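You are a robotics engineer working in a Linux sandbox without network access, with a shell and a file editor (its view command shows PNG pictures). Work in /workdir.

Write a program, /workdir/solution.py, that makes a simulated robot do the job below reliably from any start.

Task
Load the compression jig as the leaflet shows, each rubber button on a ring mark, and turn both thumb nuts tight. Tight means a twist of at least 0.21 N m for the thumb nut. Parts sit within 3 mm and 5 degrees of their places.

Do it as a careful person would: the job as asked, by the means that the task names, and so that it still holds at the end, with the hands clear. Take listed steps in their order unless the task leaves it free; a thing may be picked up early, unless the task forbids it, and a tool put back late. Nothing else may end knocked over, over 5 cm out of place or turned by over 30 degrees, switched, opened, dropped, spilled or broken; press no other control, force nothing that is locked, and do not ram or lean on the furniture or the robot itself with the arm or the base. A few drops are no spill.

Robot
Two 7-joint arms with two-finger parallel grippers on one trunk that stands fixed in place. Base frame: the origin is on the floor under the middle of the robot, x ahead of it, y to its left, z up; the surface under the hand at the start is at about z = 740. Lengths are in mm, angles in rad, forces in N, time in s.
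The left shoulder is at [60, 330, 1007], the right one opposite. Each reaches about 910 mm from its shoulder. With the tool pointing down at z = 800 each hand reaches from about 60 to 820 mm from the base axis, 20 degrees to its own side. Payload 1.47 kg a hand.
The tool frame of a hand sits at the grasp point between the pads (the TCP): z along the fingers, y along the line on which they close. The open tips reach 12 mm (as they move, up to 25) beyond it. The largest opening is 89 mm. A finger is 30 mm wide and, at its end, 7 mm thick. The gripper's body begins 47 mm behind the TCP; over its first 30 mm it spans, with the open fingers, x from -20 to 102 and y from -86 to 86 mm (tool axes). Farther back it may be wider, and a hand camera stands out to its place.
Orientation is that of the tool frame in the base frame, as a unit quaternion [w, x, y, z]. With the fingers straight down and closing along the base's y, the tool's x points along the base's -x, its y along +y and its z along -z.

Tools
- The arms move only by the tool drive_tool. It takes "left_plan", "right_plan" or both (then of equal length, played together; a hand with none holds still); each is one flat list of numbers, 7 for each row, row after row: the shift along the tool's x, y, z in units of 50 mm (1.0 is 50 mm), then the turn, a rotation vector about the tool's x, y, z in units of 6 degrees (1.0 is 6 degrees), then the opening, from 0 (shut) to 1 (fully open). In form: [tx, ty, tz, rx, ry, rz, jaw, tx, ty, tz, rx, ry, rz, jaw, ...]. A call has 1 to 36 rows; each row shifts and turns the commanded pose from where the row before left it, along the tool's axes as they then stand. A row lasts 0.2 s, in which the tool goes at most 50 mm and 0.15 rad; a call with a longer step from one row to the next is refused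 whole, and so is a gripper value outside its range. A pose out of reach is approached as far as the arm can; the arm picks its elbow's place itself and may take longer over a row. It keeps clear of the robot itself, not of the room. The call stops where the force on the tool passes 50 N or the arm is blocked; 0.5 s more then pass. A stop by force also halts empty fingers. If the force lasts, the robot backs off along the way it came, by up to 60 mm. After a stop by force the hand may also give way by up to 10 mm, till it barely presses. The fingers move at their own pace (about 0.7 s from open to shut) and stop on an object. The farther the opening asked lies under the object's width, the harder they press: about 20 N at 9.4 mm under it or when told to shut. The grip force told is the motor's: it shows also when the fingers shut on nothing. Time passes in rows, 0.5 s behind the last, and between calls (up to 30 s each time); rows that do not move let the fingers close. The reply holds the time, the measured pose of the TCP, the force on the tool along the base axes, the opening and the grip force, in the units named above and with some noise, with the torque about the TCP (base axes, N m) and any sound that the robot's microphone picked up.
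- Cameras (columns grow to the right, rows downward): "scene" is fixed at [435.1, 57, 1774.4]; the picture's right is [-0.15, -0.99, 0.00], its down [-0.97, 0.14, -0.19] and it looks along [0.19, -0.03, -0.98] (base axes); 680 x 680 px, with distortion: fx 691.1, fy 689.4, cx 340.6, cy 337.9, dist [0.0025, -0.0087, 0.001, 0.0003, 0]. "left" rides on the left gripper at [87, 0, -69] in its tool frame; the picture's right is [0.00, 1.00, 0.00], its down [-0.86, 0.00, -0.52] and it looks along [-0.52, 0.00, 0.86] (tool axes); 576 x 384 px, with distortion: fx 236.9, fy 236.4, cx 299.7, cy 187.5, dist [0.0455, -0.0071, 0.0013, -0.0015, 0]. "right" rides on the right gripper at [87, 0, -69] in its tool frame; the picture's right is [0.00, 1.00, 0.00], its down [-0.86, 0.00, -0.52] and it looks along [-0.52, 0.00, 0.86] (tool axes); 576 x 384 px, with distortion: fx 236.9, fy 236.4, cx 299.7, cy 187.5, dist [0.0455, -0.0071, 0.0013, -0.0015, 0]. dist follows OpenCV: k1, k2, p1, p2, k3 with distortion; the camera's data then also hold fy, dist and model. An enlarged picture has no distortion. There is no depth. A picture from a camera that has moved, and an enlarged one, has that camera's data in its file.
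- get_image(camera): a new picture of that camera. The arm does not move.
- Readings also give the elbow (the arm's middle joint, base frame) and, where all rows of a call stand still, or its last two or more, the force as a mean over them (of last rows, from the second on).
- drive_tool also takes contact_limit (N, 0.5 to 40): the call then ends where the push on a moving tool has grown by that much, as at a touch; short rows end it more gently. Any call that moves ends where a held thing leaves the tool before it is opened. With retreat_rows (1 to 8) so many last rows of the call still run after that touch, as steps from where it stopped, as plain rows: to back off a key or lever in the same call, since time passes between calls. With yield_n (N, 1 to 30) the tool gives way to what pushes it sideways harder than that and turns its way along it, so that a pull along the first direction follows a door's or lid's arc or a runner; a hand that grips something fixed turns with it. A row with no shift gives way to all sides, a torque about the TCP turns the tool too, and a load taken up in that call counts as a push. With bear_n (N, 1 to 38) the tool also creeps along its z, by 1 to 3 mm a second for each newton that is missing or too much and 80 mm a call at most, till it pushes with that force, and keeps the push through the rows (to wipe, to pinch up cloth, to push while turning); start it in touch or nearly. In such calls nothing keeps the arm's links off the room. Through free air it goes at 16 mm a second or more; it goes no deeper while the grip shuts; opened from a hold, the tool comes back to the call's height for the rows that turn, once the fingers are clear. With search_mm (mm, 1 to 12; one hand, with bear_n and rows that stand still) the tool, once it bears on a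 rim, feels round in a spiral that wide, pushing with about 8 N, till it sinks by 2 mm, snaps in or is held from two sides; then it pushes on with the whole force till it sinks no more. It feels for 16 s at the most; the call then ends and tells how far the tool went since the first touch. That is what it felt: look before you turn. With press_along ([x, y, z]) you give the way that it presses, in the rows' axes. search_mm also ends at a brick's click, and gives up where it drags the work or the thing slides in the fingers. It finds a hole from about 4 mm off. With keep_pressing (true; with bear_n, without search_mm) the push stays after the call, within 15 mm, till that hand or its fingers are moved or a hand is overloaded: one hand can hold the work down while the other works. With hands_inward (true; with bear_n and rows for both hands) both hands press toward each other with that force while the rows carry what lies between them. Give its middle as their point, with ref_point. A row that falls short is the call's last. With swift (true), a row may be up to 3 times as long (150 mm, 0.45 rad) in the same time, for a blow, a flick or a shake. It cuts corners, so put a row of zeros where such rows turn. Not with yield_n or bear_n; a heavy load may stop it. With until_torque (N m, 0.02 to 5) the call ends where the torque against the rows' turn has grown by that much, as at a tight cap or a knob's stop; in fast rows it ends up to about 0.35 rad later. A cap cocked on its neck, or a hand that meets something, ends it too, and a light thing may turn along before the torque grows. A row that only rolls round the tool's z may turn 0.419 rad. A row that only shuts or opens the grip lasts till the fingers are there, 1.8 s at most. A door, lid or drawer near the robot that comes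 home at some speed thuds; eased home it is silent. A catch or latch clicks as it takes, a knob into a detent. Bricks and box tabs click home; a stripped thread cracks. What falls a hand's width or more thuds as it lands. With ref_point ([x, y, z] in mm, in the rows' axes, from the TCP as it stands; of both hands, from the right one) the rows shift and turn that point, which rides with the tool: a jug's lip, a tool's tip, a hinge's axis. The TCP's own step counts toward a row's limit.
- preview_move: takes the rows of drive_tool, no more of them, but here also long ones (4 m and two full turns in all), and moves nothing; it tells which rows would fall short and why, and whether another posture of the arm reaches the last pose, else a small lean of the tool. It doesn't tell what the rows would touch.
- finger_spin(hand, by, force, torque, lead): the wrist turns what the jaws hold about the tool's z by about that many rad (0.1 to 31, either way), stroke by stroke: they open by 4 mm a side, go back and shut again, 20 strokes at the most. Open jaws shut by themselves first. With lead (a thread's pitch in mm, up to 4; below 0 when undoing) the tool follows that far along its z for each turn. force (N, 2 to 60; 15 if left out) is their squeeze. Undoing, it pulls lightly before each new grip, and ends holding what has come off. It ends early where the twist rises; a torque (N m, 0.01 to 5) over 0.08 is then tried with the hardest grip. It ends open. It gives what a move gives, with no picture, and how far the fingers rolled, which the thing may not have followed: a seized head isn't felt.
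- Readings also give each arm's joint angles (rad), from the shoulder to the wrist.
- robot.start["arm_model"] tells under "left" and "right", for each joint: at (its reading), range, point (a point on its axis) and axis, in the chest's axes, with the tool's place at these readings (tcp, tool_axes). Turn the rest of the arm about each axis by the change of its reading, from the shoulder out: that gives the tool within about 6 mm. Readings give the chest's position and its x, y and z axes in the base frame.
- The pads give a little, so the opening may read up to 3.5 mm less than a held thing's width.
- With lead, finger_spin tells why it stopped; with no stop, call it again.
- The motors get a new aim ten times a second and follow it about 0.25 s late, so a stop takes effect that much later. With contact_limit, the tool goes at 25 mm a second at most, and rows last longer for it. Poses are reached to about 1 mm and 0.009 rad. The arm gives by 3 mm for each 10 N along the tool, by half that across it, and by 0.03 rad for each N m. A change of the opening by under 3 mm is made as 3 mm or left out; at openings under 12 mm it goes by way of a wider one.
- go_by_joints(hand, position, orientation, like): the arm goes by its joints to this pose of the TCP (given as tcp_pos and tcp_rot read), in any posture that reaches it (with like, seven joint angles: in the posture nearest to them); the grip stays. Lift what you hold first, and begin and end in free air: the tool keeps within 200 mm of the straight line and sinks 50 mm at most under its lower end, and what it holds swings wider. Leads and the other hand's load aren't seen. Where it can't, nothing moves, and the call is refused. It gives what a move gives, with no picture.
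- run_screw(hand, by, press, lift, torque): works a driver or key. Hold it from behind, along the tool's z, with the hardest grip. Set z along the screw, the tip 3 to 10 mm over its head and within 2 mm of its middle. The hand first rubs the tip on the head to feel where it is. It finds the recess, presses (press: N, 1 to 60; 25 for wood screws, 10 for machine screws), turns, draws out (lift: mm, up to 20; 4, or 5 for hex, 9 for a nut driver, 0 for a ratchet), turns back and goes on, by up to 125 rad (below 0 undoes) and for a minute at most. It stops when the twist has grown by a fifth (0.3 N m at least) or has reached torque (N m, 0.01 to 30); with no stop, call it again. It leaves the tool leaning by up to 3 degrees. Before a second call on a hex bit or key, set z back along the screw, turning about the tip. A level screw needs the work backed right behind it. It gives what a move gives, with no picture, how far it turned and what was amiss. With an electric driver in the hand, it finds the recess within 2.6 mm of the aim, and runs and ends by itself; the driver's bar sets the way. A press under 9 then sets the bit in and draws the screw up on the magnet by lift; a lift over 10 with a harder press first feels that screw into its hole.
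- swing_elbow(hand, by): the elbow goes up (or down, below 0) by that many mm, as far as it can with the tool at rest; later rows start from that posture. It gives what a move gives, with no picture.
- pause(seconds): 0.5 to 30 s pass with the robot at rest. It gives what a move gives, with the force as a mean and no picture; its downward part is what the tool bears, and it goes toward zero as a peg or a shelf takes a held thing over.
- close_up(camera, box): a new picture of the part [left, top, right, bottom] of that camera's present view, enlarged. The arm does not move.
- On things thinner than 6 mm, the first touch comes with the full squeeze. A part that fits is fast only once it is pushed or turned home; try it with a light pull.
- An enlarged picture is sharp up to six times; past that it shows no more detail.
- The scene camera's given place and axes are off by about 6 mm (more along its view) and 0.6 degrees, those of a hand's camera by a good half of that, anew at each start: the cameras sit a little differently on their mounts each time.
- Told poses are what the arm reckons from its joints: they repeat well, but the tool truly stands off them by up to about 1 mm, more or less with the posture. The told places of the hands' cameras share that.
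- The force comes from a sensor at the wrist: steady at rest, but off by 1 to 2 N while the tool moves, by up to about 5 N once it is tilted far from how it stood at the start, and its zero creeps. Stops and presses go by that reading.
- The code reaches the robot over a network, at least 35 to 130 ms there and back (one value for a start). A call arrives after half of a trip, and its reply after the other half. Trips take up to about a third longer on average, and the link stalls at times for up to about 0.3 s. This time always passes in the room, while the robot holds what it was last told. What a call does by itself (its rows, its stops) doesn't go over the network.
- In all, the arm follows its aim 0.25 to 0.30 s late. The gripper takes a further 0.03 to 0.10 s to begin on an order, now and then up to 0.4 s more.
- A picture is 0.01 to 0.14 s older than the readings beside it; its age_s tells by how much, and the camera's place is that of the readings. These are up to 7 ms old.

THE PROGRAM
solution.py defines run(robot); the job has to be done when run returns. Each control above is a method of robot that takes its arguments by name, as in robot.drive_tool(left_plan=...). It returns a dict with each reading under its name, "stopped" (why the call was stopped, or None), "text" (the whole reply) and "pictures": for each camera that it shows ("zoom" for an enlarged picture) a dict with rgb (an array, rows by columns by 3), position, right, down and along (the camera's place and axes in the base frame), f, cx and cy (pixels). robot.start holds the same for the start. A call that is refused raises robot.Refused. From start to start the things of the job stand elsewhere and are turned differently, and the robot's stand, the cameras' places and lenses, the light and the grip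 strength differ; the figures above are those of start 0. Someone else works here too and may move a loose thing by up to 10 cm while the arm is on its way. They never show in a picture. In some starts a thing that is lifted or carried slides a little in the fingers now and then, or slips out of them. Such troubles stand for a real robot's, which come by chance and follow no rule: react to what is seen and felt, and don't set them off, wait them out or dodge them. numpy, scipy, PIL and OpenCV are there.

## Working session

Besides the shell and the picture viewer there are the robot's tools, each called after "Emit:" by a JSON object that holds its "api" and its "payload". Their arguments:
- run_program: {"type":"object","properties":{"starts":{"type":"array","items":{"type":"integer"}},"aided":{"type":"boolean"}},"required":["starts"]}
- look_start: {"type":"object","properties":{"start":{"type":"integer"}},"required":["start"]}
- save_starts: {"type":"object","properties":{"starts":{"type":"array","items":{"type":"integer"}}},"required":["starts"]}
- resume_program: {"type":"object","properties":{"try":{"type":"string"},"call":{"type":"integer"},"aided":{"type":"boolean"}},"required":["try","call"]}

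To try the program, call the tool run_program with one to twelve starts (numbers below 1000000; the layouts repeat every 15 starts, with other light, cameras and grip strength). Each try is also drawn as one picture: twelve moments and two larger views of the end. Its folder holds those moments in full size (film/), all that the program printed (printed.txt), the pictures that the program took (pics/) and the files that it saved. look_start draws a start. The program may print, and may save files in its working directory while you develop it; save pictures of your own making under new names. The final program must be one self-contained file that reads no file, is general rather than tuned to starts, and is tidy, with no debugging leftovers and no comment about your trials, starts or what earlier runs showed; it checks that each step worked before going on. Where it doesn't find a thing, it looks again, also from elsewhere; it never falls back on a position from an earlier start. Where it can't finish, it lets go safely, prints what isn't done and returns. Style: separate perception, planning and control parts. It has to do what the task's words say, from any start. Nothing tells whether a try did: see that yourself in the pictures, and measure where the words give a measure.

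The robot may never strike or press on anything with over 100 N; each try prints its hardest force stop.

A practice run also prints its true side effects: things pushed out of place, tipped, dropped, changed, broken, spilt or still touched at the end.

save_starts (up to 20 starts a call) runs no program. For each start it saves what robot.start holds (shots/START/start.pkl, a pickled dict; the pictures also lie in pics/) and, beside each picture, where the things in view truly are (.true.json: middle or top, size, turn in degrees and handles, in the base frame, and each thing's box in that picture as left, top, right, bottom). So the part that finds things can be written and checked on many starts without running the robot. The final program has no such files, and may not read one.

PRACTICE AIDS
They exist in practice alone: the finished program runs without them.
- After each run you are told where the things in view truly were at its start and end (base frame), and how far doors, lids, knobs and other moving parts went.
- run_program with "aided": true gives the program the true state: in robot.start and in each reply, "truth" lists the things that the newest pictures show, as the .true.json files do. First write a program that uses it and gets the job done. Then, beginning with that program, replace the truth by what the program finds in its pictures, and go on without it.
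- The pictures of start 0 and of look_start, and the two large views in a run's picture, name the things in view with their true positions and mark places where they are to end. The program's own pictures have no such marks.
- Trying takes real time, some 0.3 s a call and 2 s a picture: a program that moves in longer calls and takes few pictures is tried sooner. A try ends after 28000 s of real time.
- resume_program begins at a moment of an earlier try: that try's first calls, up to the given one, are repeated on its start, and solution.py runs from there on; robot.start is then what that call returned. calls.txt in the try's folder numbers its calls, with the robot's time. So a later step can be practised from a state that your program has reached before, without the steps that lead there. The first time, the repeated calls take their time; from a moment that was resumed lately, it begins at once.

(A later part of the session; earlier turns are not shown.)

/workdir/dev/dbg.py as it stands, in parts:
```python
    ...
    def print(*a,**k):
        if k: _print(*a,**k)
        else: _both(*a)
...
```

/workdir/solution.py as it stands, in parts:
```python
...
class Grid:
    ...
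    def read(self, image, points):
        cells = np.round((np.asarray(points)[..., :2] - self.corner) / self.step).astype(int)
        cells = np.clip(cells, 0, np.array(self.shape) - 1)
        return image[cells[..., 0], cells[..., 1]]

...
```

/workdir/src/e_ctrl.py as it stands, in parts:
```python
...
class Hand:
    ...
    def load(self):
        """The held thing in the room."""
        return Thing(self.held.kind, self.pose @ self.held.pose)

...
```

Emit:
{"api": "run_program", "payload": {"starts": [20010,31021,42032,53043,64054,75065,86076,97087,108098,119109,130120,141131]}}

```text
start 20010: the program ran to its end; ended at 1293 s after 583 calls; force stops 0; side effects: none; picture: runs/058_start20010/film.png
truly, at the start (base frame, mm): jig base middle [758.0, -15.0, 785.0], turned -90.0 degrees; rubber button middle [619.0, -177.0, 746.0], turned -78.0 degrees; rubber button middle [570.0, -150.0, 746.0], turned -88.0 degrees; rubber button middle [862.0, -235.0, 746.0], turned -67.0 degrees; spacer ring middle [534.0, 43.0, 745.0], turned -93.0 degrees; spacer ring middle [620.0, 90.0, 745.0], turned -91.0 degrees; steel plate middle [581.0, 238.0, 758.0], turned -95.0 degrees; rubber button middle [704.0, -238.0, 746.0], turned -66.0 degrees; rubber button middle [750.0, -325.0, 746.0], turned -79.0 degrees; rubber button middle [755.0, -161.0, 746.0], turned -61.0 degrees; spacer ring middle [529.0, -21.0, 745.0], turned -92.0 degrees; spacer ring middle [583.0, 11.0, 745.0], turned -108.0 degrees; steel plate middle [660.0, 230.0, 758.0], turned -95.0 degrees; rubber button middle [526.0, -200.0, 746.0], turned -74.0 degrees; rubber button middle [701.0, -185.0, 746.0], turned -96.0 degrees; rubber button middle [771.0,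 -277.0, 746.0], turned -91.0 degrees
truly, at the end (base frame, mm): jig base middle [719.0, -3.0, 785.0], turned -90.0 degrees; steel plate middle [720.0, -3.0, 812.0], turned -90.0 degrees; spacer ring middle [719.0, -74.0, 801.0], turned -101.0 degrees; spacer ring middle [719.0, -74.0, 781.0], turned -119.0 degrees; steel plate middle [720.0, -3.0, 792.0], turned -90.0 degrees; spacer ring middle [719.0, -74.0, 761.0], turned -80.0 degrees; steel plate middle [720.0, -3.0, 772.0], turned 90.0 degrees; thumb nut middle [719.0, -75.0, 825.0], turned 176.0 degrees; thumb nut middle [720.0, 69.0, 825.0], turned -68.0 degrees; locking pin middle [600.0, -460.0, 748.0], turned -90.0 degrees; locking pin middle [600.0, -515.0, 748.0], turned -90.0 degrees; support anvil middle [713.0, -478.0, 771.0], turned -90.0 degrees; loading beam middle [588.0, -720.0, 755.0], turned -90.0 degrees; plate rest middle [663.0, 230.0, 747.0], turned -95.0 degrees
Setback: the plate part has left the left hand

start 31021: the program ran to its end; ended at 1522 s after 672 calls; force stops 0; side effects: none; picture: runs/058_start31021/film.png
truly, at the start (base frame, mm): jig base middle [758.0, -15.0, 785.0], turned -90.0 degrees; rubber button middle [619.0, -185.0, 746.0], turned -105.0 degrees; rubber button middle [707.0, -241.0, 746.0], turned -100.0 degrees; rubber button middle [804.0, -339.0, 746.0], turned -90.0 degrees; spacer ring middle [516.0, 39.0, 745.0], turned -90.0 degrees; spacer ring middle [668.0, 65.0, 745.0], turned -75.0 degrees; steel plate middle [593.0, 207.0, 758.0], turned -84.0 degrees; rubber button middle [594.0, -238.0, 746.0], turned -97.0 degrees; rubber button middle [714.0, -300.0, 746.0], turned -79.0 degrees; rubber button middle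 [768.0, -172.0, 746.0], turned -101.0 degrees; spacer ring middle [675.0, -116.0, 745.0], turned -116.0 degrees; spacer ring middle [647.0, 7.0, 745.0], turned -105.0 degrees; steel plate middle [673.0, 215.0, 758.0], turned -84.0 degrees; rubber button middle [530.0, -226.0, 746.0], turned -88.0 degrees; rubber button middle [566.0, -55.0, 746.0], turned -91.0 degrees; rubber button middle [784.0, -223.0, 746.0], turned -79.0 degrees
truly, at the end (base frame, mm): jig base middle [720.0, -1.0, 785.0], turned -90.0 degrees; steel plate middle [720.0, -2.0, 812.0], turned -90.0 degrees; spacer ring middle [720.0, -73.0, 781.0], turned -119.0 degrees; steel plate middle [720.0, -2.0, 772.0], turned -90.0 degrees; spacer ring middle [720.0, -73.0, 801.0], turned -74.0 degrees; steel plate middle [720.0, -1.0, 792.0], turned -90.0 degrees; thumb nut middle [720.0, -73.0, 825.0], turned -132.0 degrees; thumb nut middle [720.0, 71.0, 825.0], turned -76.0 degrees; locking pin middle [600.0, -460.0, 748.0], turned -90.0 degrees; locking pin middle [600.0, -515.0, 748.0], turned -90.0 degrees; support anvil middle [713.0, -478.0, 771.0], turned -90.0 degrees; loading beam middle [588.0, -720.0, 755.0], turned -90.0 degrees; support anvil middle [713.0, -542.0, 771.0], turned -90.0 degrees; plate rest middle [673.0, 215.0, 747.0], turned -84.0 degrees
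Setback: the plate part has left the left hand

start 42032: the program ran to its end; ended at 1384 s after 610 calls; force stops 0; side effects: none; picture: runs/058_start42032/film.png
truly, at the start (base frame, mm): jig base middle [758.0, -15.0, 785.0], turned -90.0 degrees; rubber button middle [583.0, -69.0, 746.0], turned -63.0 degrees; rubber button middle [820.0, -284.0, 746.0], turned -75.0 degrees; rubber button middle [781.0, -336.0, 746.0], turned -68.0 degrees; spacer ring middle [682.0, 78.0, 745.0], turned -72.0 degrees; spacer ring middle [688.0, -34.0, 745.0], turned -80.0 degrees; steel plate middle [569.0, 245.0, 758.0], turned -98.0 degrees; rubber button middle [634.0, -215.0, 746.0], turned -96.0 degrees; rubber button middle [570.0, -225.0, 746.0], turned -109.0 degrees; rubber button middle [678.0, -111.0, 746.0], turned -91.0 degrees; spacer ring middle [598.0, 97.0, 745.0], turned -97.0 degrees; spacer ring middle [636.0, 36.0, 745.0], turned -102.0 degrees; steel plate middle [648.0, 233.0, 758.0], turned -98.0 degrees; rubber button middle [711.0, -363.0, 746.0], turned -96.0 degrees; rubber button middle [752.0, -188.0, 746.0], turned -54.0 degrees; rubber button middle [744.0, -268.0, 746.0], turned -83.0 degrees
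truly, at the end (base frame, mm): jig base middle [720.0, -1.0, 785.0], turned -90.0 degrees; spacer ring middle [720.0, -73.0, 761.0], turned -70.0 degrees; steel plate middle [720.0, -1.0, 812.0], turned -90.0 degrees; spacer ring middle [720.0, -73.0, 781.0], turned -113.0 degrees; steel plate middle [720.0, -2.0, 792.0], turned -90.0 degrees; spacer ring middle [720.0, -73.0, 801.0], turned -87.0 degrees; steel plate middle [720.0, 0.0, 772.0], turned -90.0 degrees; thumb nut middle [719.0, -73.0, 825.0], turned -174.0 degrees; thumb nut middle [720.0, 71.0, 825.0], turned -36.0 degrees; locking pin middle [600.0, -460.0, 748.0], turned -90.0 degrees; locking pin middle [600.0, -515.0, 748.0], turned -90.0 degrees; support anvil middle [713.0, -478.0, 771.0], turned -90.0 degrees; plate rest middle [648.0, 233.0, 747.0], turned -98.0 degrees; loading beam middle [588.0, -720.0, 755.0], turned -90.0 degrees

start 53043: the program ran to its end; ended at 1332 s after 573 calls; force stops 0; side effects: none; picture: runs/058_start53043/film.png
truly, at the start (base frame, mm): jig base middle [758.0, -15.0, 785.0], turned -90.0 degrees; rubber button middle [534.0, -107.0, 746.0], turned -76.0 degrees; rubber button middle [675.0, -242.0, 746.0], turned -65.0 degrees; rubber button middle [878.0, -248.0, 746.0], turned -86.0 degrees; spacer ring middle [678.0, 82.0, 745.0], turned -101.0 degrees; spacer ring middle [681.0, 16.0, 745.0], turned -86.0 degrees; steel plate middle [583.0, 249.0, 758.0], turned -99.0 degrees; rubber button middle [543.0, -233.0, 746.0], turned -92.0 degrees; rubber button middle [692.0, -326.0, 746.0], turned -88.0 degrees; rubber button middle [834.0, -196.0, 746.0], turned -76.0 degrees; spacer ring middle [589.0, 59.0, 745.0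], turned -113.0 degrees; spacer ring middle [636.0, 14.0, 745.0], turned -112.0 degrees; steel plate middle [662.0, 237.0, 758.0], turned -99.0 degrees; rubber button middle [624.0, -340.0, 746.0], turned -110.0 degrees; rubber button middle [732.0, -146.0, 746.0], turned -94.0 degrees; rubber button middle [774.0, -257.0, 746.0], turned -95.0 degrees
truly, at the end (base frame, mm): jig base middle [720.0, -1.0, 785.0], turned -90.0 degrees; spacer ring middle [719.0, -73.0, 761.0], turned -90.0 degrees; steel plate middle [720.0, -1.0, 813.0], turned 90.0 degrees; steel plate middle [719.0, -2.0, 792.0], turned 90.0 degrees; steel plate middle [720.0, -1.0, 772.0], turned 90.0 degrees; thumb nut middle [720.0, 71.0, 825.0], turned 37.0 degrees; thumb nut middle [720.0, -73.0, 825.0], turned 13.0 degrees; locking pin middle [600.0, -460.0, 748.0], turned -90.0 degrees; locking pin middle [600.0, -515.0, 748.0], turned -90.0 degrees; support anvil middle [713.0, -478.0, 771.0], turned -90.0 degrees; loading beam middle [588.0, -720.0, 755.0], turned -90.0 degrees; plate rest middle [662.0, 237.0, 747.0], turned -99.0 degrees
Setback: the red part has left the right hand
Setback: the jaws did not close on the spacer part

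start 64054: the program ran to its end; ended at 1279 s after 571 calls; force stops 0; side effects: none; picture: runs/058_start64054/film.png
truly, at the start (base frame, mm): jig base middle [758.0, -15.0, 785.0], turned -90.0 degrees; rubber button middle [592.0, -194.0, 746.0], turned -93.0 degrees; rubber button middle [665.0, -241.0, 746.0], turned -90.0 degrees; rubber button middle [794.0, -347.0, 746.0], turned -121.0 degrees; spacer ring middle [674.0, 47.0, 745.0], turned -84.0 degrees; spacer ring middle [592.0, 64.0, 745.0], turned -87.0 degrees; steel plate middle [600.0, 223.0, 758.0], turned -82.0 degrees; rubber button middle [641.0, -188.0, 746.0], turned -103.0 degrees; rubber button middle [563.0, -269.0, 746.0], turned -125.0 degrees; rubber button middle [769.0, -184.0, 746.0], turned -80.0 degrees; spacer ring middle [540.0, 13.0, 745.0], turned -80.0 degrees; spacer ring middle [635.0, -1.0, 745.0], turned -88.0 degrees; steel plate middle [679.0, 233.0, 758.0], turned -82.0 degrees; rubber button middle [717.0, -368.0, 746.0], turned -109.0 degrees; rubber button middle [700.0, -170.0, 746.0], turned -97.0 degrees; rubber button middle [769.0, -257.0, 746.0], turned -108.0 degrees
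truly, at the end (base frame, mm): jig base middle [721.0, -1.0, 785.0], turned -90.0 degrees; steel plate middle [721.0, -2.0, 812.0], turned -90.0 degrees; spacer ring middle [721.0, -74.0, 781.0], turned -97.0 degrees; steel plate middle [721.0, -2.0, 772.0], turned -90.0 degrees; spacer ring middle [721.0, -73.0, 761.0], turned -117.0 degrees; spacer ring middle [721.0, -73.0, 801.0], turned -95.0 degrees; steel plate middle [721.0, -1.0, 792.0], turned -90.0 degrees; thumb nut middle [721.0, 71.0, 825.0], turned -67.0 degrees; thumb nut middle [721.0, -73.0, 825.0], turned -102.0 degrees; locking pin middle [600.0, -460.0, 748.0], turned -90.0 degrees; locking pin middle [600.0, -515.0, 748.0], turned -90.0 degrees; support anvil middle [713.0, -478.0, 771.0], turned -90.0 degrees; loading beam middle [588.0, -720.0, 755.0], turned -90.0 degrees; plate rest middle [679.0, 233.0, 747.0], turned -82.0 degrees

start 75065: the program ran to its end; ended at 1391 s after 607 calls; force stops 0; side effects: none; picture: runs/058_start75065/film.png
truly, at the start (base frame, mm): jig base middle [758.0, -15.0, 785.0], turned -90.0 degrees; rubber button middle [613.0, -183.0, 746.0], turned -61.0 degrees; rubber button middle [711.0, -255.0, 746.0], turned -86.0 degrees; rubber button middle [838.0, -216.0, 746.0], turned -99.0 degrees; spacer ring middle [524.0, -1.0, 745.0], turned -96.0 degrees; spacer ring middle [669.0, 70.0, 745.0], turned -83.0 degrees; steel plate middle [571.0, 245.0, 758.0], turned -101.0 degrees; rubber button middle [531.0, -206.0, 746.0], turned -100.0 degrees; rubber button middle [730.0, -318.0, 746.0], turned -102.0 degrees; rubber button middle [761.0, -189.0, 746.0], turned -78.0 degrees; spacer ring middle [674.0, 5.0,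 745.0], turned -94.0 degrees; spacer ring middle [614.0, 3.0, 745.0], turned -79.0 degrees; steel plate middle [650.0, 230.0, 758.0], turned -101.0 degrees; rubber button middle [611.0, -332.0, 746.0], turned -54.0 degrees; rubber button middle [708.0, -178.0, 746.0], turned -82.0 degrees; rubber button middle [795.0, -273.0, 746.0], turned -120.0 degrees
truly, at the end (base frame, mm): jig base middle [718.0, 0.0, 785.0], turned -90.0 degrees; steel plate middle [717.0, 0.0, 812.0], turned 90.0 degrees; steel plate middle [717.0, 0.0, 792.0], turned 90.0 degrees; steel plate middle [717.0, 1.0, 772.0], turned 90.0 degrees; thumb nut middle [718.0, 72.0, 825.0], turned -71.0 degrees; thumb nut middle [717.0, -72.0, 825.0], turned -122.0 degrees; locking pin middle [600.0, -460.0, 748.0], turned -90.0 degrees; locking pin middle [600.0, -515.0, 748.0], turned -90.0 degrees; support anvil middle [713.0, -478.0, 771.0], turned -90.0 degrees; plate rest middle [649.0, 230.0, 747.0], turned -101.0 degrees; loading beam middle [588.0, -720.0, 755.0], turned -90.0 degrees; support anvil middle [713.0, -542.0, 771.0], turned -90.0 degrees
Setback: the jaws did not close on the spacer part
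Setback: the spacer part has left the left hand
Setback: the green part has left the right hand

start 86076: the program ran to its end; ended at 1351 s after 643 calls; force stops 0; side effects: none; picture: runs/058_start86076/film.png
truly, at the start (base frame, mm): jig base middle [758.0, -15.0, 785.0], turned -90.0 degrees; rubber button middle [606.0, -165.0, 746.0], turned -103.0 degrees; rubber button middle [553.0, -204.0, 746.0], turned -90.0 degrees; rubber button middle [816.0, -202.0, 746.0], turned -91.0 degrees; spacer ring middle [553.0, 113.0, 745.0], turned -65.0 degrees; spacer ring middle [674.0, -7.0, 745.0], turned -97.0 degrees; steel plate middle [623.0, 236.0, 758.0], turned -97.0 degrees; rubber button middle [639.0, -224.0, 746.0], turned -85.0 degrees; rubber button middle [703.0, -243.0, 746.0], turned -89.0 degrees; rubber button middle [755.0, -191.0, 746.0], turned -92.0 degrees; spacer ring middle [631.0, 65.0, 745.0], turned -106.0 degrees; spacer ring middle [692.0, 88.0, 745.0], turned -92.0 degrees; steel plate middle [702.0, 226.0, 758.0], turned -97.0 degrees; rubber button middle [689.0, -342.0, 746.0], turned -90.0 degrees; rubber button middle [691.0, -159.0, 746.0], turned -91.0 degrees; rubber button middle [769.0, -268.0, 746.0], turned -98.0 degrees
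truly, at the end (base frame, mm): jig base middle [720.0, -1.0, 785.0], turned -90.0 degrees; steel plate middle [721.0, -2.0, 812.0], turned -90.0 degrees; steel plate middle [721.0, -1.0, 772.0], turned -90.0 degrees; steel plate middle [721.0, -1.0, 792.0], turned -90.0 degrees; thumb nut middle [720.0, -73.0, 825.0], turned -137.0 degrees; thumb nut middle [720.0, 71.0, 825.0], turned -106.0 degrees; locking pin middle [600.0, -460.0, 748.0], turned -90.0 degrees; locking pin middle [600.0, -515.0, 748.0], turned -90.0 degrees; support anvil middle [713.0, -478.0, 771.0], turned -90.0 degrees; loading beam middle [588.0, -720.0, 755.0], turned -90.0 degrees; support anvil middle [713.0, -542.0, 771.0], turned -90.0 degrees

start 97087: the program ran to its end; ended at 1293 s after 573 calls; force stops 0; side effects: none; picture: runs/058_start97087/film.png
truly, at the start (base frame, mm): jig base middle [758.0, -15.0, 785.0], turned -90.0 degrees; rubber button middle [579.0, -139.0, 746.0], turned -91.0 degrees; rubber button middle [815.0, -284.0, 746.0], turned -100.0 degrees; rubber button middle [754.0, -340.0, 746.0], turned -73.0 degrees; spacer ring middle [539.0, 83.0, 745.0], turned -53.0 degrees; spacer ring middle [674.0, -28.0, 745.0], turned -101.0 degrees; steel plate middle [610.0, 229.0, 758.0], turned -89.0 degrees; rubber button middle [623.0, -217.0, 746.0], turned -69.0 degrees; rubber button middle [697.0, -247.0, 746.0], turned -117.0 degrees; rubber button middle [766.0, -179.0, 746.0], turned -93.0 degrees; spacer ring middle [585.0, 31.0, 745.0], turned -53.0 degrees; spacer ring middle [664.0, 51.0, 745.0], turned -90.0 degrees; steel plate middle [690.0, 231.0, 758.0], turned -89.0 degrees; rubber button middle [545.0,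 -292.0, 746.0], turned -64.0 degrees; rubber button middle [690.0, -171.0, 746.0], turned -97.0 degrees; rubber button middle [761.0, -283.0, 746.0], turned -65.0 degrees
truly, at the end (base frame, mm): jig base middle [720.0, -1.0, 785.0], turned -90.0 degrees; steel plate middle [721.0, -2.0, 812.0], turned -90.0 degrees; steel plate middle [721.0, -2.0, 772.0], turned -89.0 degrees; steel plate middle [720.0, -2.0, 792.0], turned -90.0 degrees; thumb nut middle [721.0, -73.0, 824.0], turned -174.0 degrees; thumb nut middle [719.0, 71.0, 825.0], turned -77.0 degrees; locking pin middle [600.0, -460.0, 748.0], turned -90.0 degrees; locking pin middle [600.0, -515.0, 748.0], turned -90.0 degrees; support anvil middle [713.0, -478.0, 771.0], turned -90.0 degrees; loading beam middle [588.0, -720.0, 755.0], turned -90.0 degrees; support anvil middle [713.0, -542.0, 771.0], turned -90.0 degrees

start 108098: the program ran to its end; ended at 1304 s after 564 calls; force stops 0; side effects: none; picture: runs/058_start108098/film.png
truly, at the start (base frame, mm): jig base middle [758.0, -15.0, 785.0], turned -90.0 degrees; rubber button middle [575.0, -173.0, 746.0], turned -92.0 degrees; rubber button middle [705.0, -248.0, 746.0], turned -91.0 degrees; rubber button middle [741.0, -340.0, 746.0], turned -63.0 degrees; spacer ring middle [688.0, 24.0, 745.0], turned -97.0 degrees; spacer ring middle [646.0, 73.0, 745.0], turned -85.0 degrees; steel plate middle [623.0, 195.0, 758.0], turned -78.0 degrees; rubber button middle [596.0, -239.0, 746.0], turned -96.0 degrees; rubber button middle [681.0, -300.0, 746.0], turned -108.0 degrees; rubber button middle [738.0, -186.0, 746.0], turned -87.0 degrees; spacer ring middle [540.0, 77.0, 745.0], turned -119.0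 degrees; spacer ring middle [593.0, 13.0, 745.0], turned -127.0 degrees; steel plate middle [701.0, 211.0, 758.0], turned -78.0 degrees; rubber button middle [596.0, -314.0, 746.0], turned -92.0 degrees; rubber button middle [805.0, -237.0, 746.0], turned -82.0 degrees; rubber button middle [755.0, -252.0, 746.0], turned -100.0 degrees
truly, at the end (base frame, mm): jig base middle [719.0, -3.0, 785.0], turned -90.0 degrees; steel plate middle [720.0, -3.0, 792.0], turned -90.0 degrees; steel plate middle [719.0, -3.0, 772.0], turned -90.0 degrees; spacer ring middle [719.0, -75.0, 761.0], turned -79.0 degrees; spacer ring middle [719.0, -75.0, 781.0], turned -88.0 degrees; steel plate middle [720.0, -3.0, 812.0], turned -90.0 degrees; thumb nut middle [719.0, -75.0, 825.0], turned -171.0 degrees; thumb nut middle [720.0, 69.0, 825.0], turned -49.0 degrees; locking pin middle [600.0, -460.0, 748.0], turned -90.0 degrees; locking pin middle [600.0, -515.0, 748.0], turned -90.0 degrees; support anvil middle [713.0, -478.0, 771.0], turned -90.0 degrees; loading beam middle [588.0, -720.0, 755.0], turned -90.0 degrees; support anvil middle [713.0, -542.0, 771.0], turned -90.0 degrees

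start 119109: the program ran to its end; ended at 1388 s after 635 calls; force stops 0; side effects: none; picture: runs/058_start119109/film.png
truly, at the start (base frame, mm): jig base middle [758.0, -15.0, 785.0], turned -90.0 degrees; rubber button middle [571.0, -190.0, 746.0], turned -86.0 degrees; rubber button middle [674.0, -238.0, 746.0], turned -97.0 degrees; rubber button middle [782.0, -330.0, 746.0], turned -109.0 degrees; spacer ring middle [680.0, -42.0, 745.0], turned -102.0 degrees; spacer ring middle [678.0, 24.0, 745.0], turned -90.0 degrees; steel plate middle [559.0, 199.0, 758.0], turned -87.0 degrees; rubber button middle [616.0, -254.0, 746.0], turned -97.0 degrees; rubber button middle [682.0, -300.0, 746.0], turned -57.0 degrees; rubber button middle [740.0, -177.0, 746.0], turned -67.0 degrees; spacer ring middle [536.0, 2.0, 745.0], turned -118.0 degrees; spacer ring middle [600.0, 62.0, 745.0], turned -66.0 degrees; steel plate middle [639.0, 204.0, 758.0], turned -87.0 degrees; rubber button middle [699.0, -360.0, 746.0], turned -111.0 degrees; rubber button middle [665.0, -189.0, 746.0], turned -105.0 degrees; rubber button middle [792.0, -178.0, 746.0], turned -107.0 degrees
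truly, at the end (base frame, mm): jig base middle [718.0, -1.0, 785.0], turned -90.0 degrees; steel plate middle [719.0, -1.0, 812.0], turned -90.0 degrees; steel plate middle [718.0, -1.0, 792.0], turned -90.0 degrees; steel plate middle [719.0, 0.0, 772.0], turned -90.0 degrees; thumb nut middle [718.0, 71.0, 825.0], turned -60.0 degrees; thumb nut middle [718.0, -73.0, 824.0], turned -173.0 degrees; locking pin middle [600.0, -460.0, 748.0], turned -90.0 degrees; locking pin middle [600.0, -515.0, 748.0], turned -90.0 degrees; support anvil middle [713.0, -478.0, 771.0], turned -90.0 degrees; plate rest middle [639.0, 204.0, 747.0], turned -87.0 degrees; loading beam middle [588.0, -720.0, 755.0], turned -90.0 degrees

start 130120: the program ran to its end; ended at 1375 s after 597 calls; force stops 0; side effects: none; picture: runs/058_start130120/film.png
truly, at the start (base frame, mm): jig base middle [758.0, -15.0, 785.0], turned -90.0 degrees; rubber button middle [548.0, -152.0, 746.0], turned -69.0 degrees; rubber button middle [701.0, -240.0, 746.0], turned -104.0 degrees; rubber button middle [762.0, -312.0, 746.0], turned -124.0 degrees; spacer ring middle [545.0, 67.0, 745.0], turned -97.0 degrees; spacer ring middle [674.0, 11.0, 745.0], turned -91.0 degrees; steel plate middle [603.0, 193.0, 758.0], turned -81.0 degrees; rubber button middle [563.0, -253.0, 746.0], turned -72.0 degrees; rubber button middle [704.0, -319.0, 746.0], turned -60.0 degrees; rubber button middle [815.0, -193.0, 746.0], turned -60.0 degrees; spacer ring middle [591.0, 24.0, 745.0], turned -63.0 degrees; spacer ring middle [651.0, 68.0, 745.0], turned -112.0 degrees; steel plate middle [682.0, 206.0, 758.0], turned -81.0 degrees; rubber button middle [648.0, -266.0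, 746.0], turned -91.0 degrees; rubber button middle [734.0, -160.0, 746.0], turned -103.0 degrees; rubber button middle [824.0, -275.0, 746.0], turned -63.0 degrees
truly, at the end (base frame, mm): jig base middle [720.0, -1.0, 785.0], turned -90.0 degrees; steel plate middle [721.0, -1.0, 812.0], turned -90.0 degrees; steel plate middle [721.0, -1.0, 772.0], turned -90.0 degrees; steel plate middle [721.0, -1.0, 792.0], turned -90.0 degrees; thumb nut middle [720.0, 71.0, 825.0], turned -64.0 degrees; thumb nut middle [720.0, -73.0, 825.0], turned -125.0 degrees; locking pin middle [600.0, -460.0, 748.0], turned -90.0 degrees; locking pin middle [600.0, -515.0, 748.0], turned -90.0 degrees; support anvil middle [713.0, -478.0, 771.0], turned -90.0 degrees; loading beam middle [588.0, -720.0, 755.0], turned -90.0 degrees
Setback: the spacer part has left the right hand
Setback: the jaws did not close on the black part

start 141131: the program ran to its end; ended at 1424 s after 631 calls; force stops 0; side effects: none; picture: runs/058_start141131/film.png
truly, at the start (base frame, mm): jig base middle [758.0, -15.0, 785.0], turned -90.0 degrees; rubber button middle [636.0, -190.0, 746.0], turned -62.0 degrees; rubber button middle [707.0, -251.0, 746.0], turned -97.0 degrees; rubber button middle [762.0, -340.0, 746.0], turned -66.0 degrees; spacer ring middle [682.0, -53.0, 745.0], turned -85.0 degrees; spacer ring middle [679.0, 68.0, 745.0], turned -111.0 degrees; steel plate middle [545.0, 191.0, 758.0], turned -90.0 degrees; rubber button middle [569.0, -216.0, 746.0], turned -101.0 degrees; rubber button middle [681.0, -353.0, 746.0], turned -111.0 degrees; rubber button middle [738.0, -166.0, 746.0], turned -104.0 degrees; spacer ring middle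 [552.0, 8.0, 745.0], turned -123.0 degrees; spacer ring middle [672.0, 8.0, 745.0], turned -104.0 degrees; steel plate middle [625.0, 191.0, 758.0], turned -90.0 degrees; rubber button middle [586.0, -294.0, 746.0], turned -79.0 degrees; rubber button middle [687.0, -199.0, 746.0], turned -90.0 degrees; rubber button middle [790.0, -263.0, 746.0], turned -86.0 degrees
truly, at the end (base frame, mm): jig base middle [718.0, -6.0, 785.0], turned -90.0 degrees; spacer ring middle [718.0, -78.0, 761.0], turned -89.0 degrees; steel plate middle [717.0, -6.0, 812.0], turned -90.0 degrees; spacer ring middle [718.0, -78.0, 801.0], turned -123.0 degrees; steel plate middle [718.0, -6.0, 792.0], turned -90.0 degrees; spacer ring middle [718.0, -78.0, 781.0], turned -109.0 degrees; steel plate middle [717.0, -6.0, 772.0], turned -90.0 degrees; thumb nut middle [717.0, 66.0, 825.0], turned -72.0 degrees; thumb nut middle [718.0, -78.0, 824.0], turned -174.0 degrees; locking pin middle [600.0, -460.0, 748.0], turned -90.0 degrees; locking pin middle [600.0, -515.0, 748.0], turned -90.0 degrees; support anvil middle [713.0, -478.0, 771.0], turned -90.0 degrees; loading beam middle [588.0, -720.0, 755.0], turned -90.0 degrees; plate rest middle [629.0, 190.0, 747.0], turned -91.0 degrees
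```

```bash
cd /workdir; md5sum solution.py dev/final_v3.txt; cat src/*.py | md5sum; ls; cat dev/probe2.py
```

```text
33584d827eb8f7a229142ae61f9f2773  solution.py
33584d827eb8f7a229142ae61f9f2773  dev/final_v3.txt
33584d827eb8f7a229142ae61f9f2773  -
__pycache__
dev
mk.sh
mont.py
pics
runs
shots
solution.py
src
src_025
start0

def run(robot):
    class R:
        def __init__(s,r):
            s.r=r;P={k:r.get_image(camera=k)['pictures'][k] for k in('left','right','scene')}
            s.start=dict(r.pause(seconds=0.5));s.start['pictures']=P
        def __getattr__(s,k): return getattr(s.r,k)
    job=Job(R(robot));b=job.bench
    T=lambda c:robot.get_image(camera=c).get('truth') or []
    t=T('scene');jig=[x for x in t if 'jig base' in x['name']][0];c=np.array(jig['centre'][:2])
    b.jig=Pose.level([*c,756.],jig['yaw']%180)
    for k in range(3): b.filled|=set(spacer_slots(k)+button_slots(k)+[Slot('plate',k)])
    b.filled|=set(NUT_SLOTS.values());b.gaps={s:0. for s in NUT_SLOTS.values()}
    h=job.hands['left'];h.opening=WIDE_OPEN
    job.move_to(h,Stance(np.array([c[0]-180,c[1]+60,900]),-15.,0.))
    h.follow([Stance(np.array([c[0]-160,c[1]+45,850]),-15.,80.)])
    h.look(slab(b.jig.shifted(UP*60),(200,60,60)))
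    t=T('left');u=unit(jig['yaw'])[:2]
    off=lambda x,ks:round(float(min(np.linalg.norm(np.array(x['centre'][:2])-c-k*u) for k in ks)),1)
    g=lambda n:[x for x in t if n in x['name']]
    print('buttons',''.join(str(round((x['centre'][2]-762)/20)) for x in g('button')),[off(x,MARKS) for x in g('button')])
    print('spacers',[off(x,STUDS) for x in g('spacer')],'plates',[off(x,[0]) for x in g('steel')],'most tilt',max(min(x['tilt'],180-x['tilt']) for n in('button','spacer','steel') for x in g(n)))
    h.follow([Stance(np.array([c[0]-180,c[1]+60,900]),-15.,0.)]);job.park_both()
    nuts=lambda:sorted((x for x in [T('left'),T('right'),T('scene')][-1] if 'nut' in x['name']),key=lambda x:x['centre'][1])
    before=nuts();out=[]
    for x,side in zip(before,('right','left')):
        h=job.hands[side];h.opening=open_for('nut')+6
        nut=Thing('nut',Pose(np.array(x['centre'])+UP*8.5));s=grasp_stance(nut,outward(side,nut.p),0.0)
        job.travel(h,within_reach(side,s.shifted(UP*26)));h.follow([s.shifted(UP*17),s],6.0)
        r=job.link.call('finger_spin',hand=side,by=1.5,lead=PITCH,torque=0.23);h.opening=h.width
        out.append((r['fingers rolled'],'torque' in (r['stopped'] or '')));h.rise(22.)
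    job.park_both()
    print('at 0.23 N m',out,'nuts turned by',[round(wrap(y['yaw']-x['yaw'])) for x,y in zip(before,nuts())])
```

```bash
cd /workdir; cat src/*.py dev/probe2.py > solution.py; python -c "import ast;ast.parse(open('solution.py').read())"; ls runs | tail -15
```

```text
057_start9005
057_start9009
057_start9013
058_start108098
058_start119109
058_start130120
058_start141131
058_start20010
058_start31021
058_start42032
058_start53043
058_start64054
058_start75065
058_start86076
058_start97087
```

Emit:
{"api": "resume_program", "payload": {"try": "058_start20010", "call": 583, "aided": true}}

```text
start 20010: the program ran to its end; ended at 1309 s after 17 calls; force stops 0; side effects: none; picture: runs/059_start20010/film.png
truly, at the start (base frame, mm): jig base middle [758.0, -15.0, 785.0], turned -90.0 degrees; rubber button middle [619.0, -177.0, 746.0], turned -78.0 degrees; rubber button middle [570.0, -150.0, 746.0], turned -88.0 degrees; rubber button middle [862.0, -235.0, 746.0], turned -67.0 degrees; spacer ring middle [534.0, 43.0, 745.0], turned -93.0 degrees; spacer ring middle [620.0, 90.0, 745.0], turned -91.0 degrees; steel plate middle [581.0, 238.0, 758.0], turned -95.0 degrees; rubber button middle [704.0, -238.0, 746.0], turned -66.0 degrees; rubber button middle [750.0, -325.0, 746.0], turned -79.0 degrees; rubber button middle [755.0, -161.0, 746.0], turned -61.0 degrees; spacer ring middle [529.0, -21.0, 745.0], turned -92.0 degrees; spacer ring middle [583.0, 11.0, 745.0], turned -108.0 degrees; steel plate middle [660.0, 230.0, 758.0], turned -95.0 degrees; rubber button middle [526.0, -200.0, 746.0], turned -74.0 degrees; rubber button middle [701.0, -185.0, 746.0], turned -96.0 degrees; rubber button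 middle [771.0, -277.0, 746.0], turned -91.0 degrees
truly, at the end (base frame, mm): jig base middle [719.0, -3.0, 785.0], turned -90.0 degrees; rubber button middle [720.0, -41.0, 762.0], turned -119.0 degrees; rubber button middle [720.0, 35.0, 762.0], turned -28.0 degrees; rubber button middle [720.0, -2.0, 762.0], turned -7.0 degrees; spacer ring middle [720.0, 69.0, 801.0], turned -85.0 degrees; spacer ring middle [720.0, 69.0, 781.0], turned -92.0 degrees; steel plate middle [720.0, -3.0, 812.0], turned -90.0 degrees; rubber button middle [720.0, 35.0, 782.0], turned 44.0 degrees; rubber button middle [720.0, -3.0, 782.0], turned -40.0 degrees; rubber button middle [720.0, -41.0, 782.0], turned -1.0 degrees; spacer ring middle [719.0, -74.0, 801.0], turned -101.0 degrees; spacer ring middle [719.0, -74.0, 781.0], turned -119.0 degrees; steel plate middle [720.0, -3.0, 792.0], turned -90.0 degrees; rubber button middle [720.0, 35.0, 802.0], turned -14.0 degrees; rubber button middle [720.0, -3.0, 802.0], turned -36.0 degrees; rubber button middle [718.0, -41.0, 802.0], turned -21.0 degrees
buttons 000111222 [1.0, 1.0, 1.4, 1.0, 1.0, 1.0, 1.0, 1.0, 1.0]
spacers [1.0, 1.0, 1.0, 1.0] plates [1.0, 1.0] most tilt 0
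at 0.23 N m [] nuts turned by []
```

```bash
cd /workdir; ls runs/059_start20010 runs/059_start20010/pics | head -60; cat runs/059_start20010/printed.txt; cat runs/059_start20010/calls.txt | tail -20; ls shots | head; python - <<'E'
import json,glob
f=sorted(glob.glob('shots/*/pics/*scene*.true.json')+glob.glob('shots/*/*scene*.true.json'))[0]
d=json.load(open(f));print(f,type(d))
t=d if isinstance(d,list) else d.get('things',d)
for x in t: print(x['name'] if isinstance(x,dict) else x, end='; ')
E
```

```text
runs/059_start20010:
calls.txt
film
film.png
pics
printed.txt
solution.py

runs/059_start20010/pics:
645_left.json
645_left.png
646_right.json
646_right.png
647_scene.json
647_scene.png
649_scene.json
649_scene.png
652_zoom.json
652_zoom.png
653_left.json
653_left.png
656_left.json
656_left.png
657_right.json
657_right.png
658_scene.json
658_scene.png
659_left.json
659_left.png
660_right.json
660_right.png
661_scene.json
661_scene.png
buttons 000111222 [1.0, 1.0, 1.4, 1.0, 1.0, 1.0, 1.0, 1.0, 1.0]
spacers [1.0, 1.0, 1.0, 1.0] plates [1.0, 1.0] most tilt 0
at 0.23 N m [] nuts turned by []
581 1287.3 s finger_spin
582 1288.8 s drive_tool
583 1293.0 s drive_tool
584 1293.0 s get_image
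585 1293.2 s get_image
586 1293.2 s get_image
587 1294.4 s pause
588 1294.5 s get_image
589 1298.1 s drive_tool
590 1301.4 s drive_tool
591 1301.5 s close_up
592 1301.6 s get_image
593 1304.9 s drive_tool
594 1308.5 s drive_tool
595 1308.6 s get_image
596 1308.7 s get_image
597 1308.8 s get_image
598 1308.9 s get_image
599 1309.0 s get_image
600 1309.1 s get_image
0
1
10
1000
1001
1002
1003
1004
1005
1006
shots/0/pics/000_scene.true.json <class 'dict'>
jig base; rubber button; rubber button; rubber button; spacer ring; spacer ring; steel plate; rubber button; rubber button; rubber button; spacer ring; spacer ring; steel plate; rubber button; rubber button; rubber button; 
```

View /workdir/runs/059_start20010/film.png

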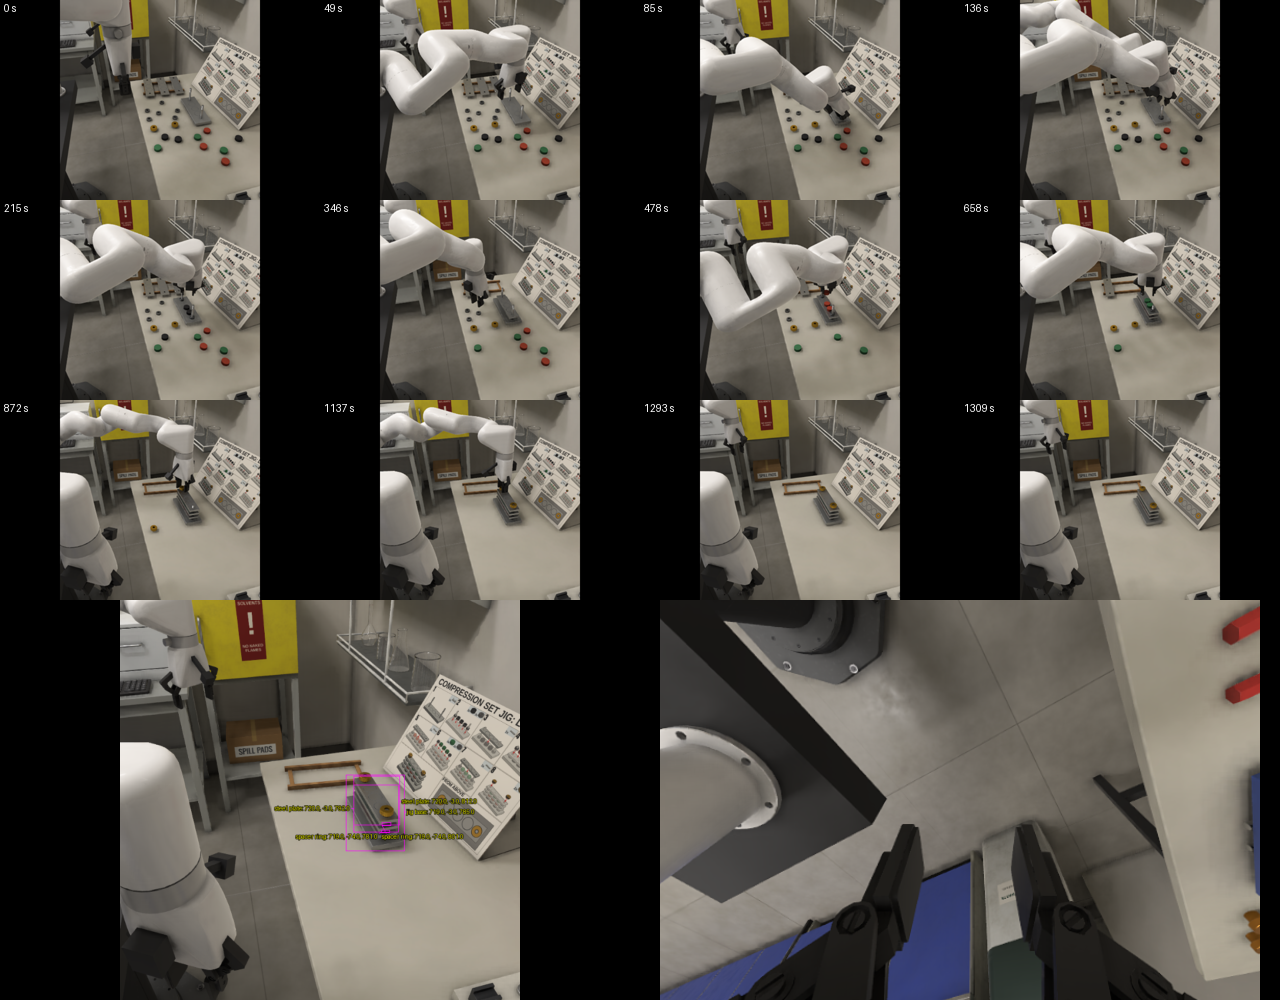

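```bash
cd /workdir; python - <<'E'
import json,glob,collections
c=collections.Counter();n=collections.Counter()
for f in glob.glob('shots/*/pics/*.true.json'):
    d=json.load(open(f));t=d.get('things',d)
    n[len(t)]+=1
    for x in t:c[x['name']]+=1
print(c,n)
E
grep -n "nut" src/*.py | head -120
```

```text
Counter({'rubber button': 1215, 'spacer ring': 540, 'steel plate': 270, 'jig base': 135}) Counter({16: 135})
src/a_head.py:1:"""Load the compression jig as its leaflet shows and tighten both thumb nuts.
src/a_head.py:39:          "nut": Shape(15.0, 17.0, 14.2, 5.25)}
src/a_head.py:40:KNURL, COLLAR_RADIUS = 10.5, 8.9        # the height of a nut's knurl; under it is the collar
src/a_head.py:41:KIT = {"black": 3, "red": 3, "green": 3, "spacer": 6, "nut": 2, "plate": 3}
src/a_head.py:67:    if kind == "nut":
src/b_view.py:165:    return {"black": black, "red": red, "green": green, "nut": brass | glare & ~red, "spacer": steel}
src/b_view.py:185:    """Buttons, nuts and spacers that stand at the height floor."""
src/c_fit.py:284:    two_faced = guess.kind == "nut"
src/c_fit.py:345:def nut_shows(view, foot, white):
src/c_fit.py:346:    """Whether a nut sits on the stud that comes out of the top plate here."""
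src/c_fit.py:347:    found = find_kind(view, Grid(foot, 40, 0.7), "nut", foot[2] + 4, white, 0.75)
src/c_fit.py:348:    return any(apart(nut.p, foot) < 10 for nut in found)
src/c_fit.py:351:def stud_depth(view, nut):
src/c_fit.py:352:    """How deep the stud's end lies under a nut's top, by its far edge as it shows in the bore; or None."""
src/c_fit.py:353:    away = bearing(nut.p - view.camera.p)
src/c_fit.py:355:    edges = arc(nut.p, STUD_FACE, away - 25, away + 25, 21) - UP * depths[:, None, None]
src/d_plan.py:178:NUT_SLOTS = {"left": Slot("nut", len(LAYERS), STUDS[1]), "right": Slot("nut", len(LAYERS), STUDS[0])}
src/d_plan.py:187:        self.gaps = {}                  # between a nut and the top plate, by its slot
src/d_plan.py:293:        spare = 4.0 if thing.kind == "nut" else 1.6
src/d_plan.py:401:        if margin < (1.0 if thing.kind == "nut" and thing.floor > TABLE + 40 else LEAST_MARGIN):
src/d_plan.py:443:        if slot.kind == "nut":
src/d_plan.py:478:        user = side or ("left" if thing.kind == "nut" or thing.p[1] > 0 else "right")
src/d_plan.py:502:    return Stance(point - axes @ [across, 0.0, tip_length(width_of("nut")) - back], heading, lean)
src/d_plan.py:513:    """A hand and its stroke, with shut jaws, to tip a part from its edge onto open ground; a nut toward its collar."""
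src/d_plan.py:528:                strokes.append((100 * (part.kind == "nut" and not about) - 5 * lean - 0.5 * abs(swing), side, stroke))
src/d_plan.py:560:def quarter_turns(nut, heading):
src/d_plan.py:561:    """Two sweeps, each from a grip to a release, that together turn over a nut that lies collar up."""
src/d_plan.py:563:    heights = (KNURL / 2, SHAPES["nut"].radius, height_of("nut") - KNURL / 2)   # of the knurl's middle
src/d_plan.py:568:        sweeps.append([pad_stance(at_height(nut.p, nut.floor + z), heading, lean, across, 4.4) for z, lean in steps])
src/d_plan.py:572:def plan_flip(bench, nut, side):
src/d_plan.py:573:    """An open place where a hand has the room to turn over a nut, and the heading for it."""
src/d_plan.py:574:    boxes, points, flips = hand_boxes(open_for("nut")), bench.points(), []
src/d_plan.py:575:    for rank, spot in enumerate(free_spots(bench, nut, side, count=8)):
src/d_plan.py:604:def nut_margin(jig):
src/d_plan.py:605:    """How well each hand reaches upright over its stud with a nut."""
src/d_plan.py:606:    rise = STUD_LENGTH + height_of("nut") + 16
src/d_plan.py:615:        shifts = [shift for shift in shifts if nut_margin(bench.jig.shifted(shift)) >= NUT_MARGIN]
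src/d_plan.py:617:            return max(shifts, key=lambda shift: nut_margin(bench.jig.shifted(shift))
src/f_job.py:11:LEAPFROG = 0.35                         # how far one nut may get ahead of the other
src/f_job.py:171:            on_studs = {slot for slot in slots if nut_shows(view, bench.deck(level).along(slot.along), hand.white)}
src/f_job.py:212:        if found and found.kind == "nut":
src/f_job.py:396:    def start_nut(self, hand, slot, heading):
src/f_job.py:397:        """Set a nut over its stud's end and give it its first turns."""
src/f_job.py:406:            raise Setback("the nut does not go over its stud")
src/f_job.py:428:        ways = {"spacer": self.thread_on, "plate": self.thread_on, "nut": self.start_nut}
src/f_job.py:434:        """Turn the nut between the jaws; tells how far it went and whether it is tight."""
src/f_job.py:442:    def sight_nut(self, slot):
src/f_job.py:443:        """Stand over a nut on its stud, and measure its place and how far down the stud it is."""
src/f_job.py:444:        hand, bench, nut = self.hands[slot.side], self.bench, self.bench.seat(slot)
src/f_job.py:445:        hand.opening = open_for("nut") + 6
src/f_job.py:446:        stance = grasp_stance(nut, outward(hand.side, nut.p), 0.0)
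src/f_job.py:448:        if apart(hand.pose.p, nut.p) < 12:
src/f_job.py:452:        view = hand.look(column(nut.p, 25, nut.floor, nut.p[2] + 4))
src/f_job.py:453:        pose, score = locate_round_part(view, "nut", nut.pose, 9, (4, 4, 4, 0, 0, 0))
src/f_job.py:455:            raise Setback("the nut does not show on its stud")
src/f_job.py:458:            raise Setback("the stud does not show in the nut")
src/f_job.py:459:        bench.gaps[slot] += (pose.p[2] if depth is None else bench.stud_end(slot.along)[2] + depth) - nut.p[2]
src/f_job.py:460:        return Thing("nut", pose)
src/f_job.py:462:    def turn_nut(self, slot, nut, angle):
src/f_job.py:464:        stance = grasp_stance(nut, outward(hand.side, nut.p), 0.0)
src/f_job.py:508:        """Take the held nut, which is collar up, to an open place and turn it over there, a quarter turn at a time."""
src/f_job.py:511:            raise Setback("there is no room to turn the nut over")
src/f_job.py:519:            hand.set_opening(open_for("nut"))
src/f_job.py:521:        raise Setback("the nut lay collar up and has been turned over")
src/f_job.py:575:            if nut_margin(bench.jig) > LEAST_MARGIN - 1:
src/f_job.py:629:    def fit_nut(self, slot):
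src/f_job.py:630:        """Put a nut on its stud and run it down to the top plate."""
src/f_job.py:633:            nut = self.sight_nut(slot)
src/f_job.py:635:            if gap < 1.2 or self.turn_nut(slot, nut, min(2 * np.pi * (gap - 0.6) / PITCH, LONGEST_SPIN))[1]:
src/f_job.py:637:        raise Setback("the nut does not run down its stud")
src/f_job.py:640:        """Turn the higher nut just past the other, so that the plates stay level, until neither gives any more."""
src/f_job.py:644:            nut = self.sight_nut(slot)
src/f_job.py:646:            rolled, firm = self.turn_nut(slot, nut, 2 * np.pi * min(travel / PITCH, 1.0))
src/f_job.py:651:        raise Setback("the nuts do not get tight")
src/f_job.py:664:            self.fit_nut(slot)
src/f_job.py:711:        print("Not done: the nuts are not tight; parts not in the jig:", ", ".join(missing) or "none")
```

```bash
cd /workdir; ls dev | head -80; for f in runs/058_start*/printed.txt; do echo $f; cat $f; done
```

```text
dbg.py
drops.py
e1.py
e10.py
e11.py
e12.py
e13.py
e14.py
e2.py
e3.py
e4.py
e5.py
e6.py
e7.py
e8.py
e9.py
ed.py
endb.py
endp.py
final_v1.txt
final_v2.txt
final_v3.txt
h1.py
lg.sh
lib.py
lint.py
m1.py
m2.py
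m3.py
m4.py
off.py
probe.py
probe2.py
q1.py
q2.py
q3.py
res.py
rest.py
rs.py
sheet.py
show.py
side.py
slides.py
sp.py
sv.py
t1.py
t10.py
t11.py
t12.py
t13.py
t14.py
t15.py
t2.py
t20.py
t21.py
t22.py
t23.py
t24.py
t25.py
t26.py
t27.py
t28.py
t29.py
t3.py
t4.py
t5.py
t6.py
t7.py
t8.py
t9.py
thr.py
tr.py
tum.py
ver.py
ver2.py
ver3.py
ver4.py
ver5.py
ver6.py
ver7.py
runs/058_start108098/printed.txt
runs/058_start119109/printed.txt
runs/058_start130120/printed.txt
Setback: the spacer part has left the right hand
Setback: the jaws did not close on the black part
runs/058_start141131/printed.txt
runs/058_start20010/printed.txt
Setback: the plate part has left the left hand
runs/058_start31021/printed.txt
Setback: the plate part has left the left hand
runs/058_start42032/printed.txt
runs/058_start53043/printed.txt
Setback: the red part has left the right hand
Setback: the jaws did not close on the spacer part
runs/058_start64054/printed.txt
runs/058_start75065/printed.txt
Setback: the jaws did not close on the spacer part
Setback: the spacer part has left the left hand
Setback: the green part has left the right hand
runs/058_start86076/printed.txt
runs/058_start97087/printed.txt
```

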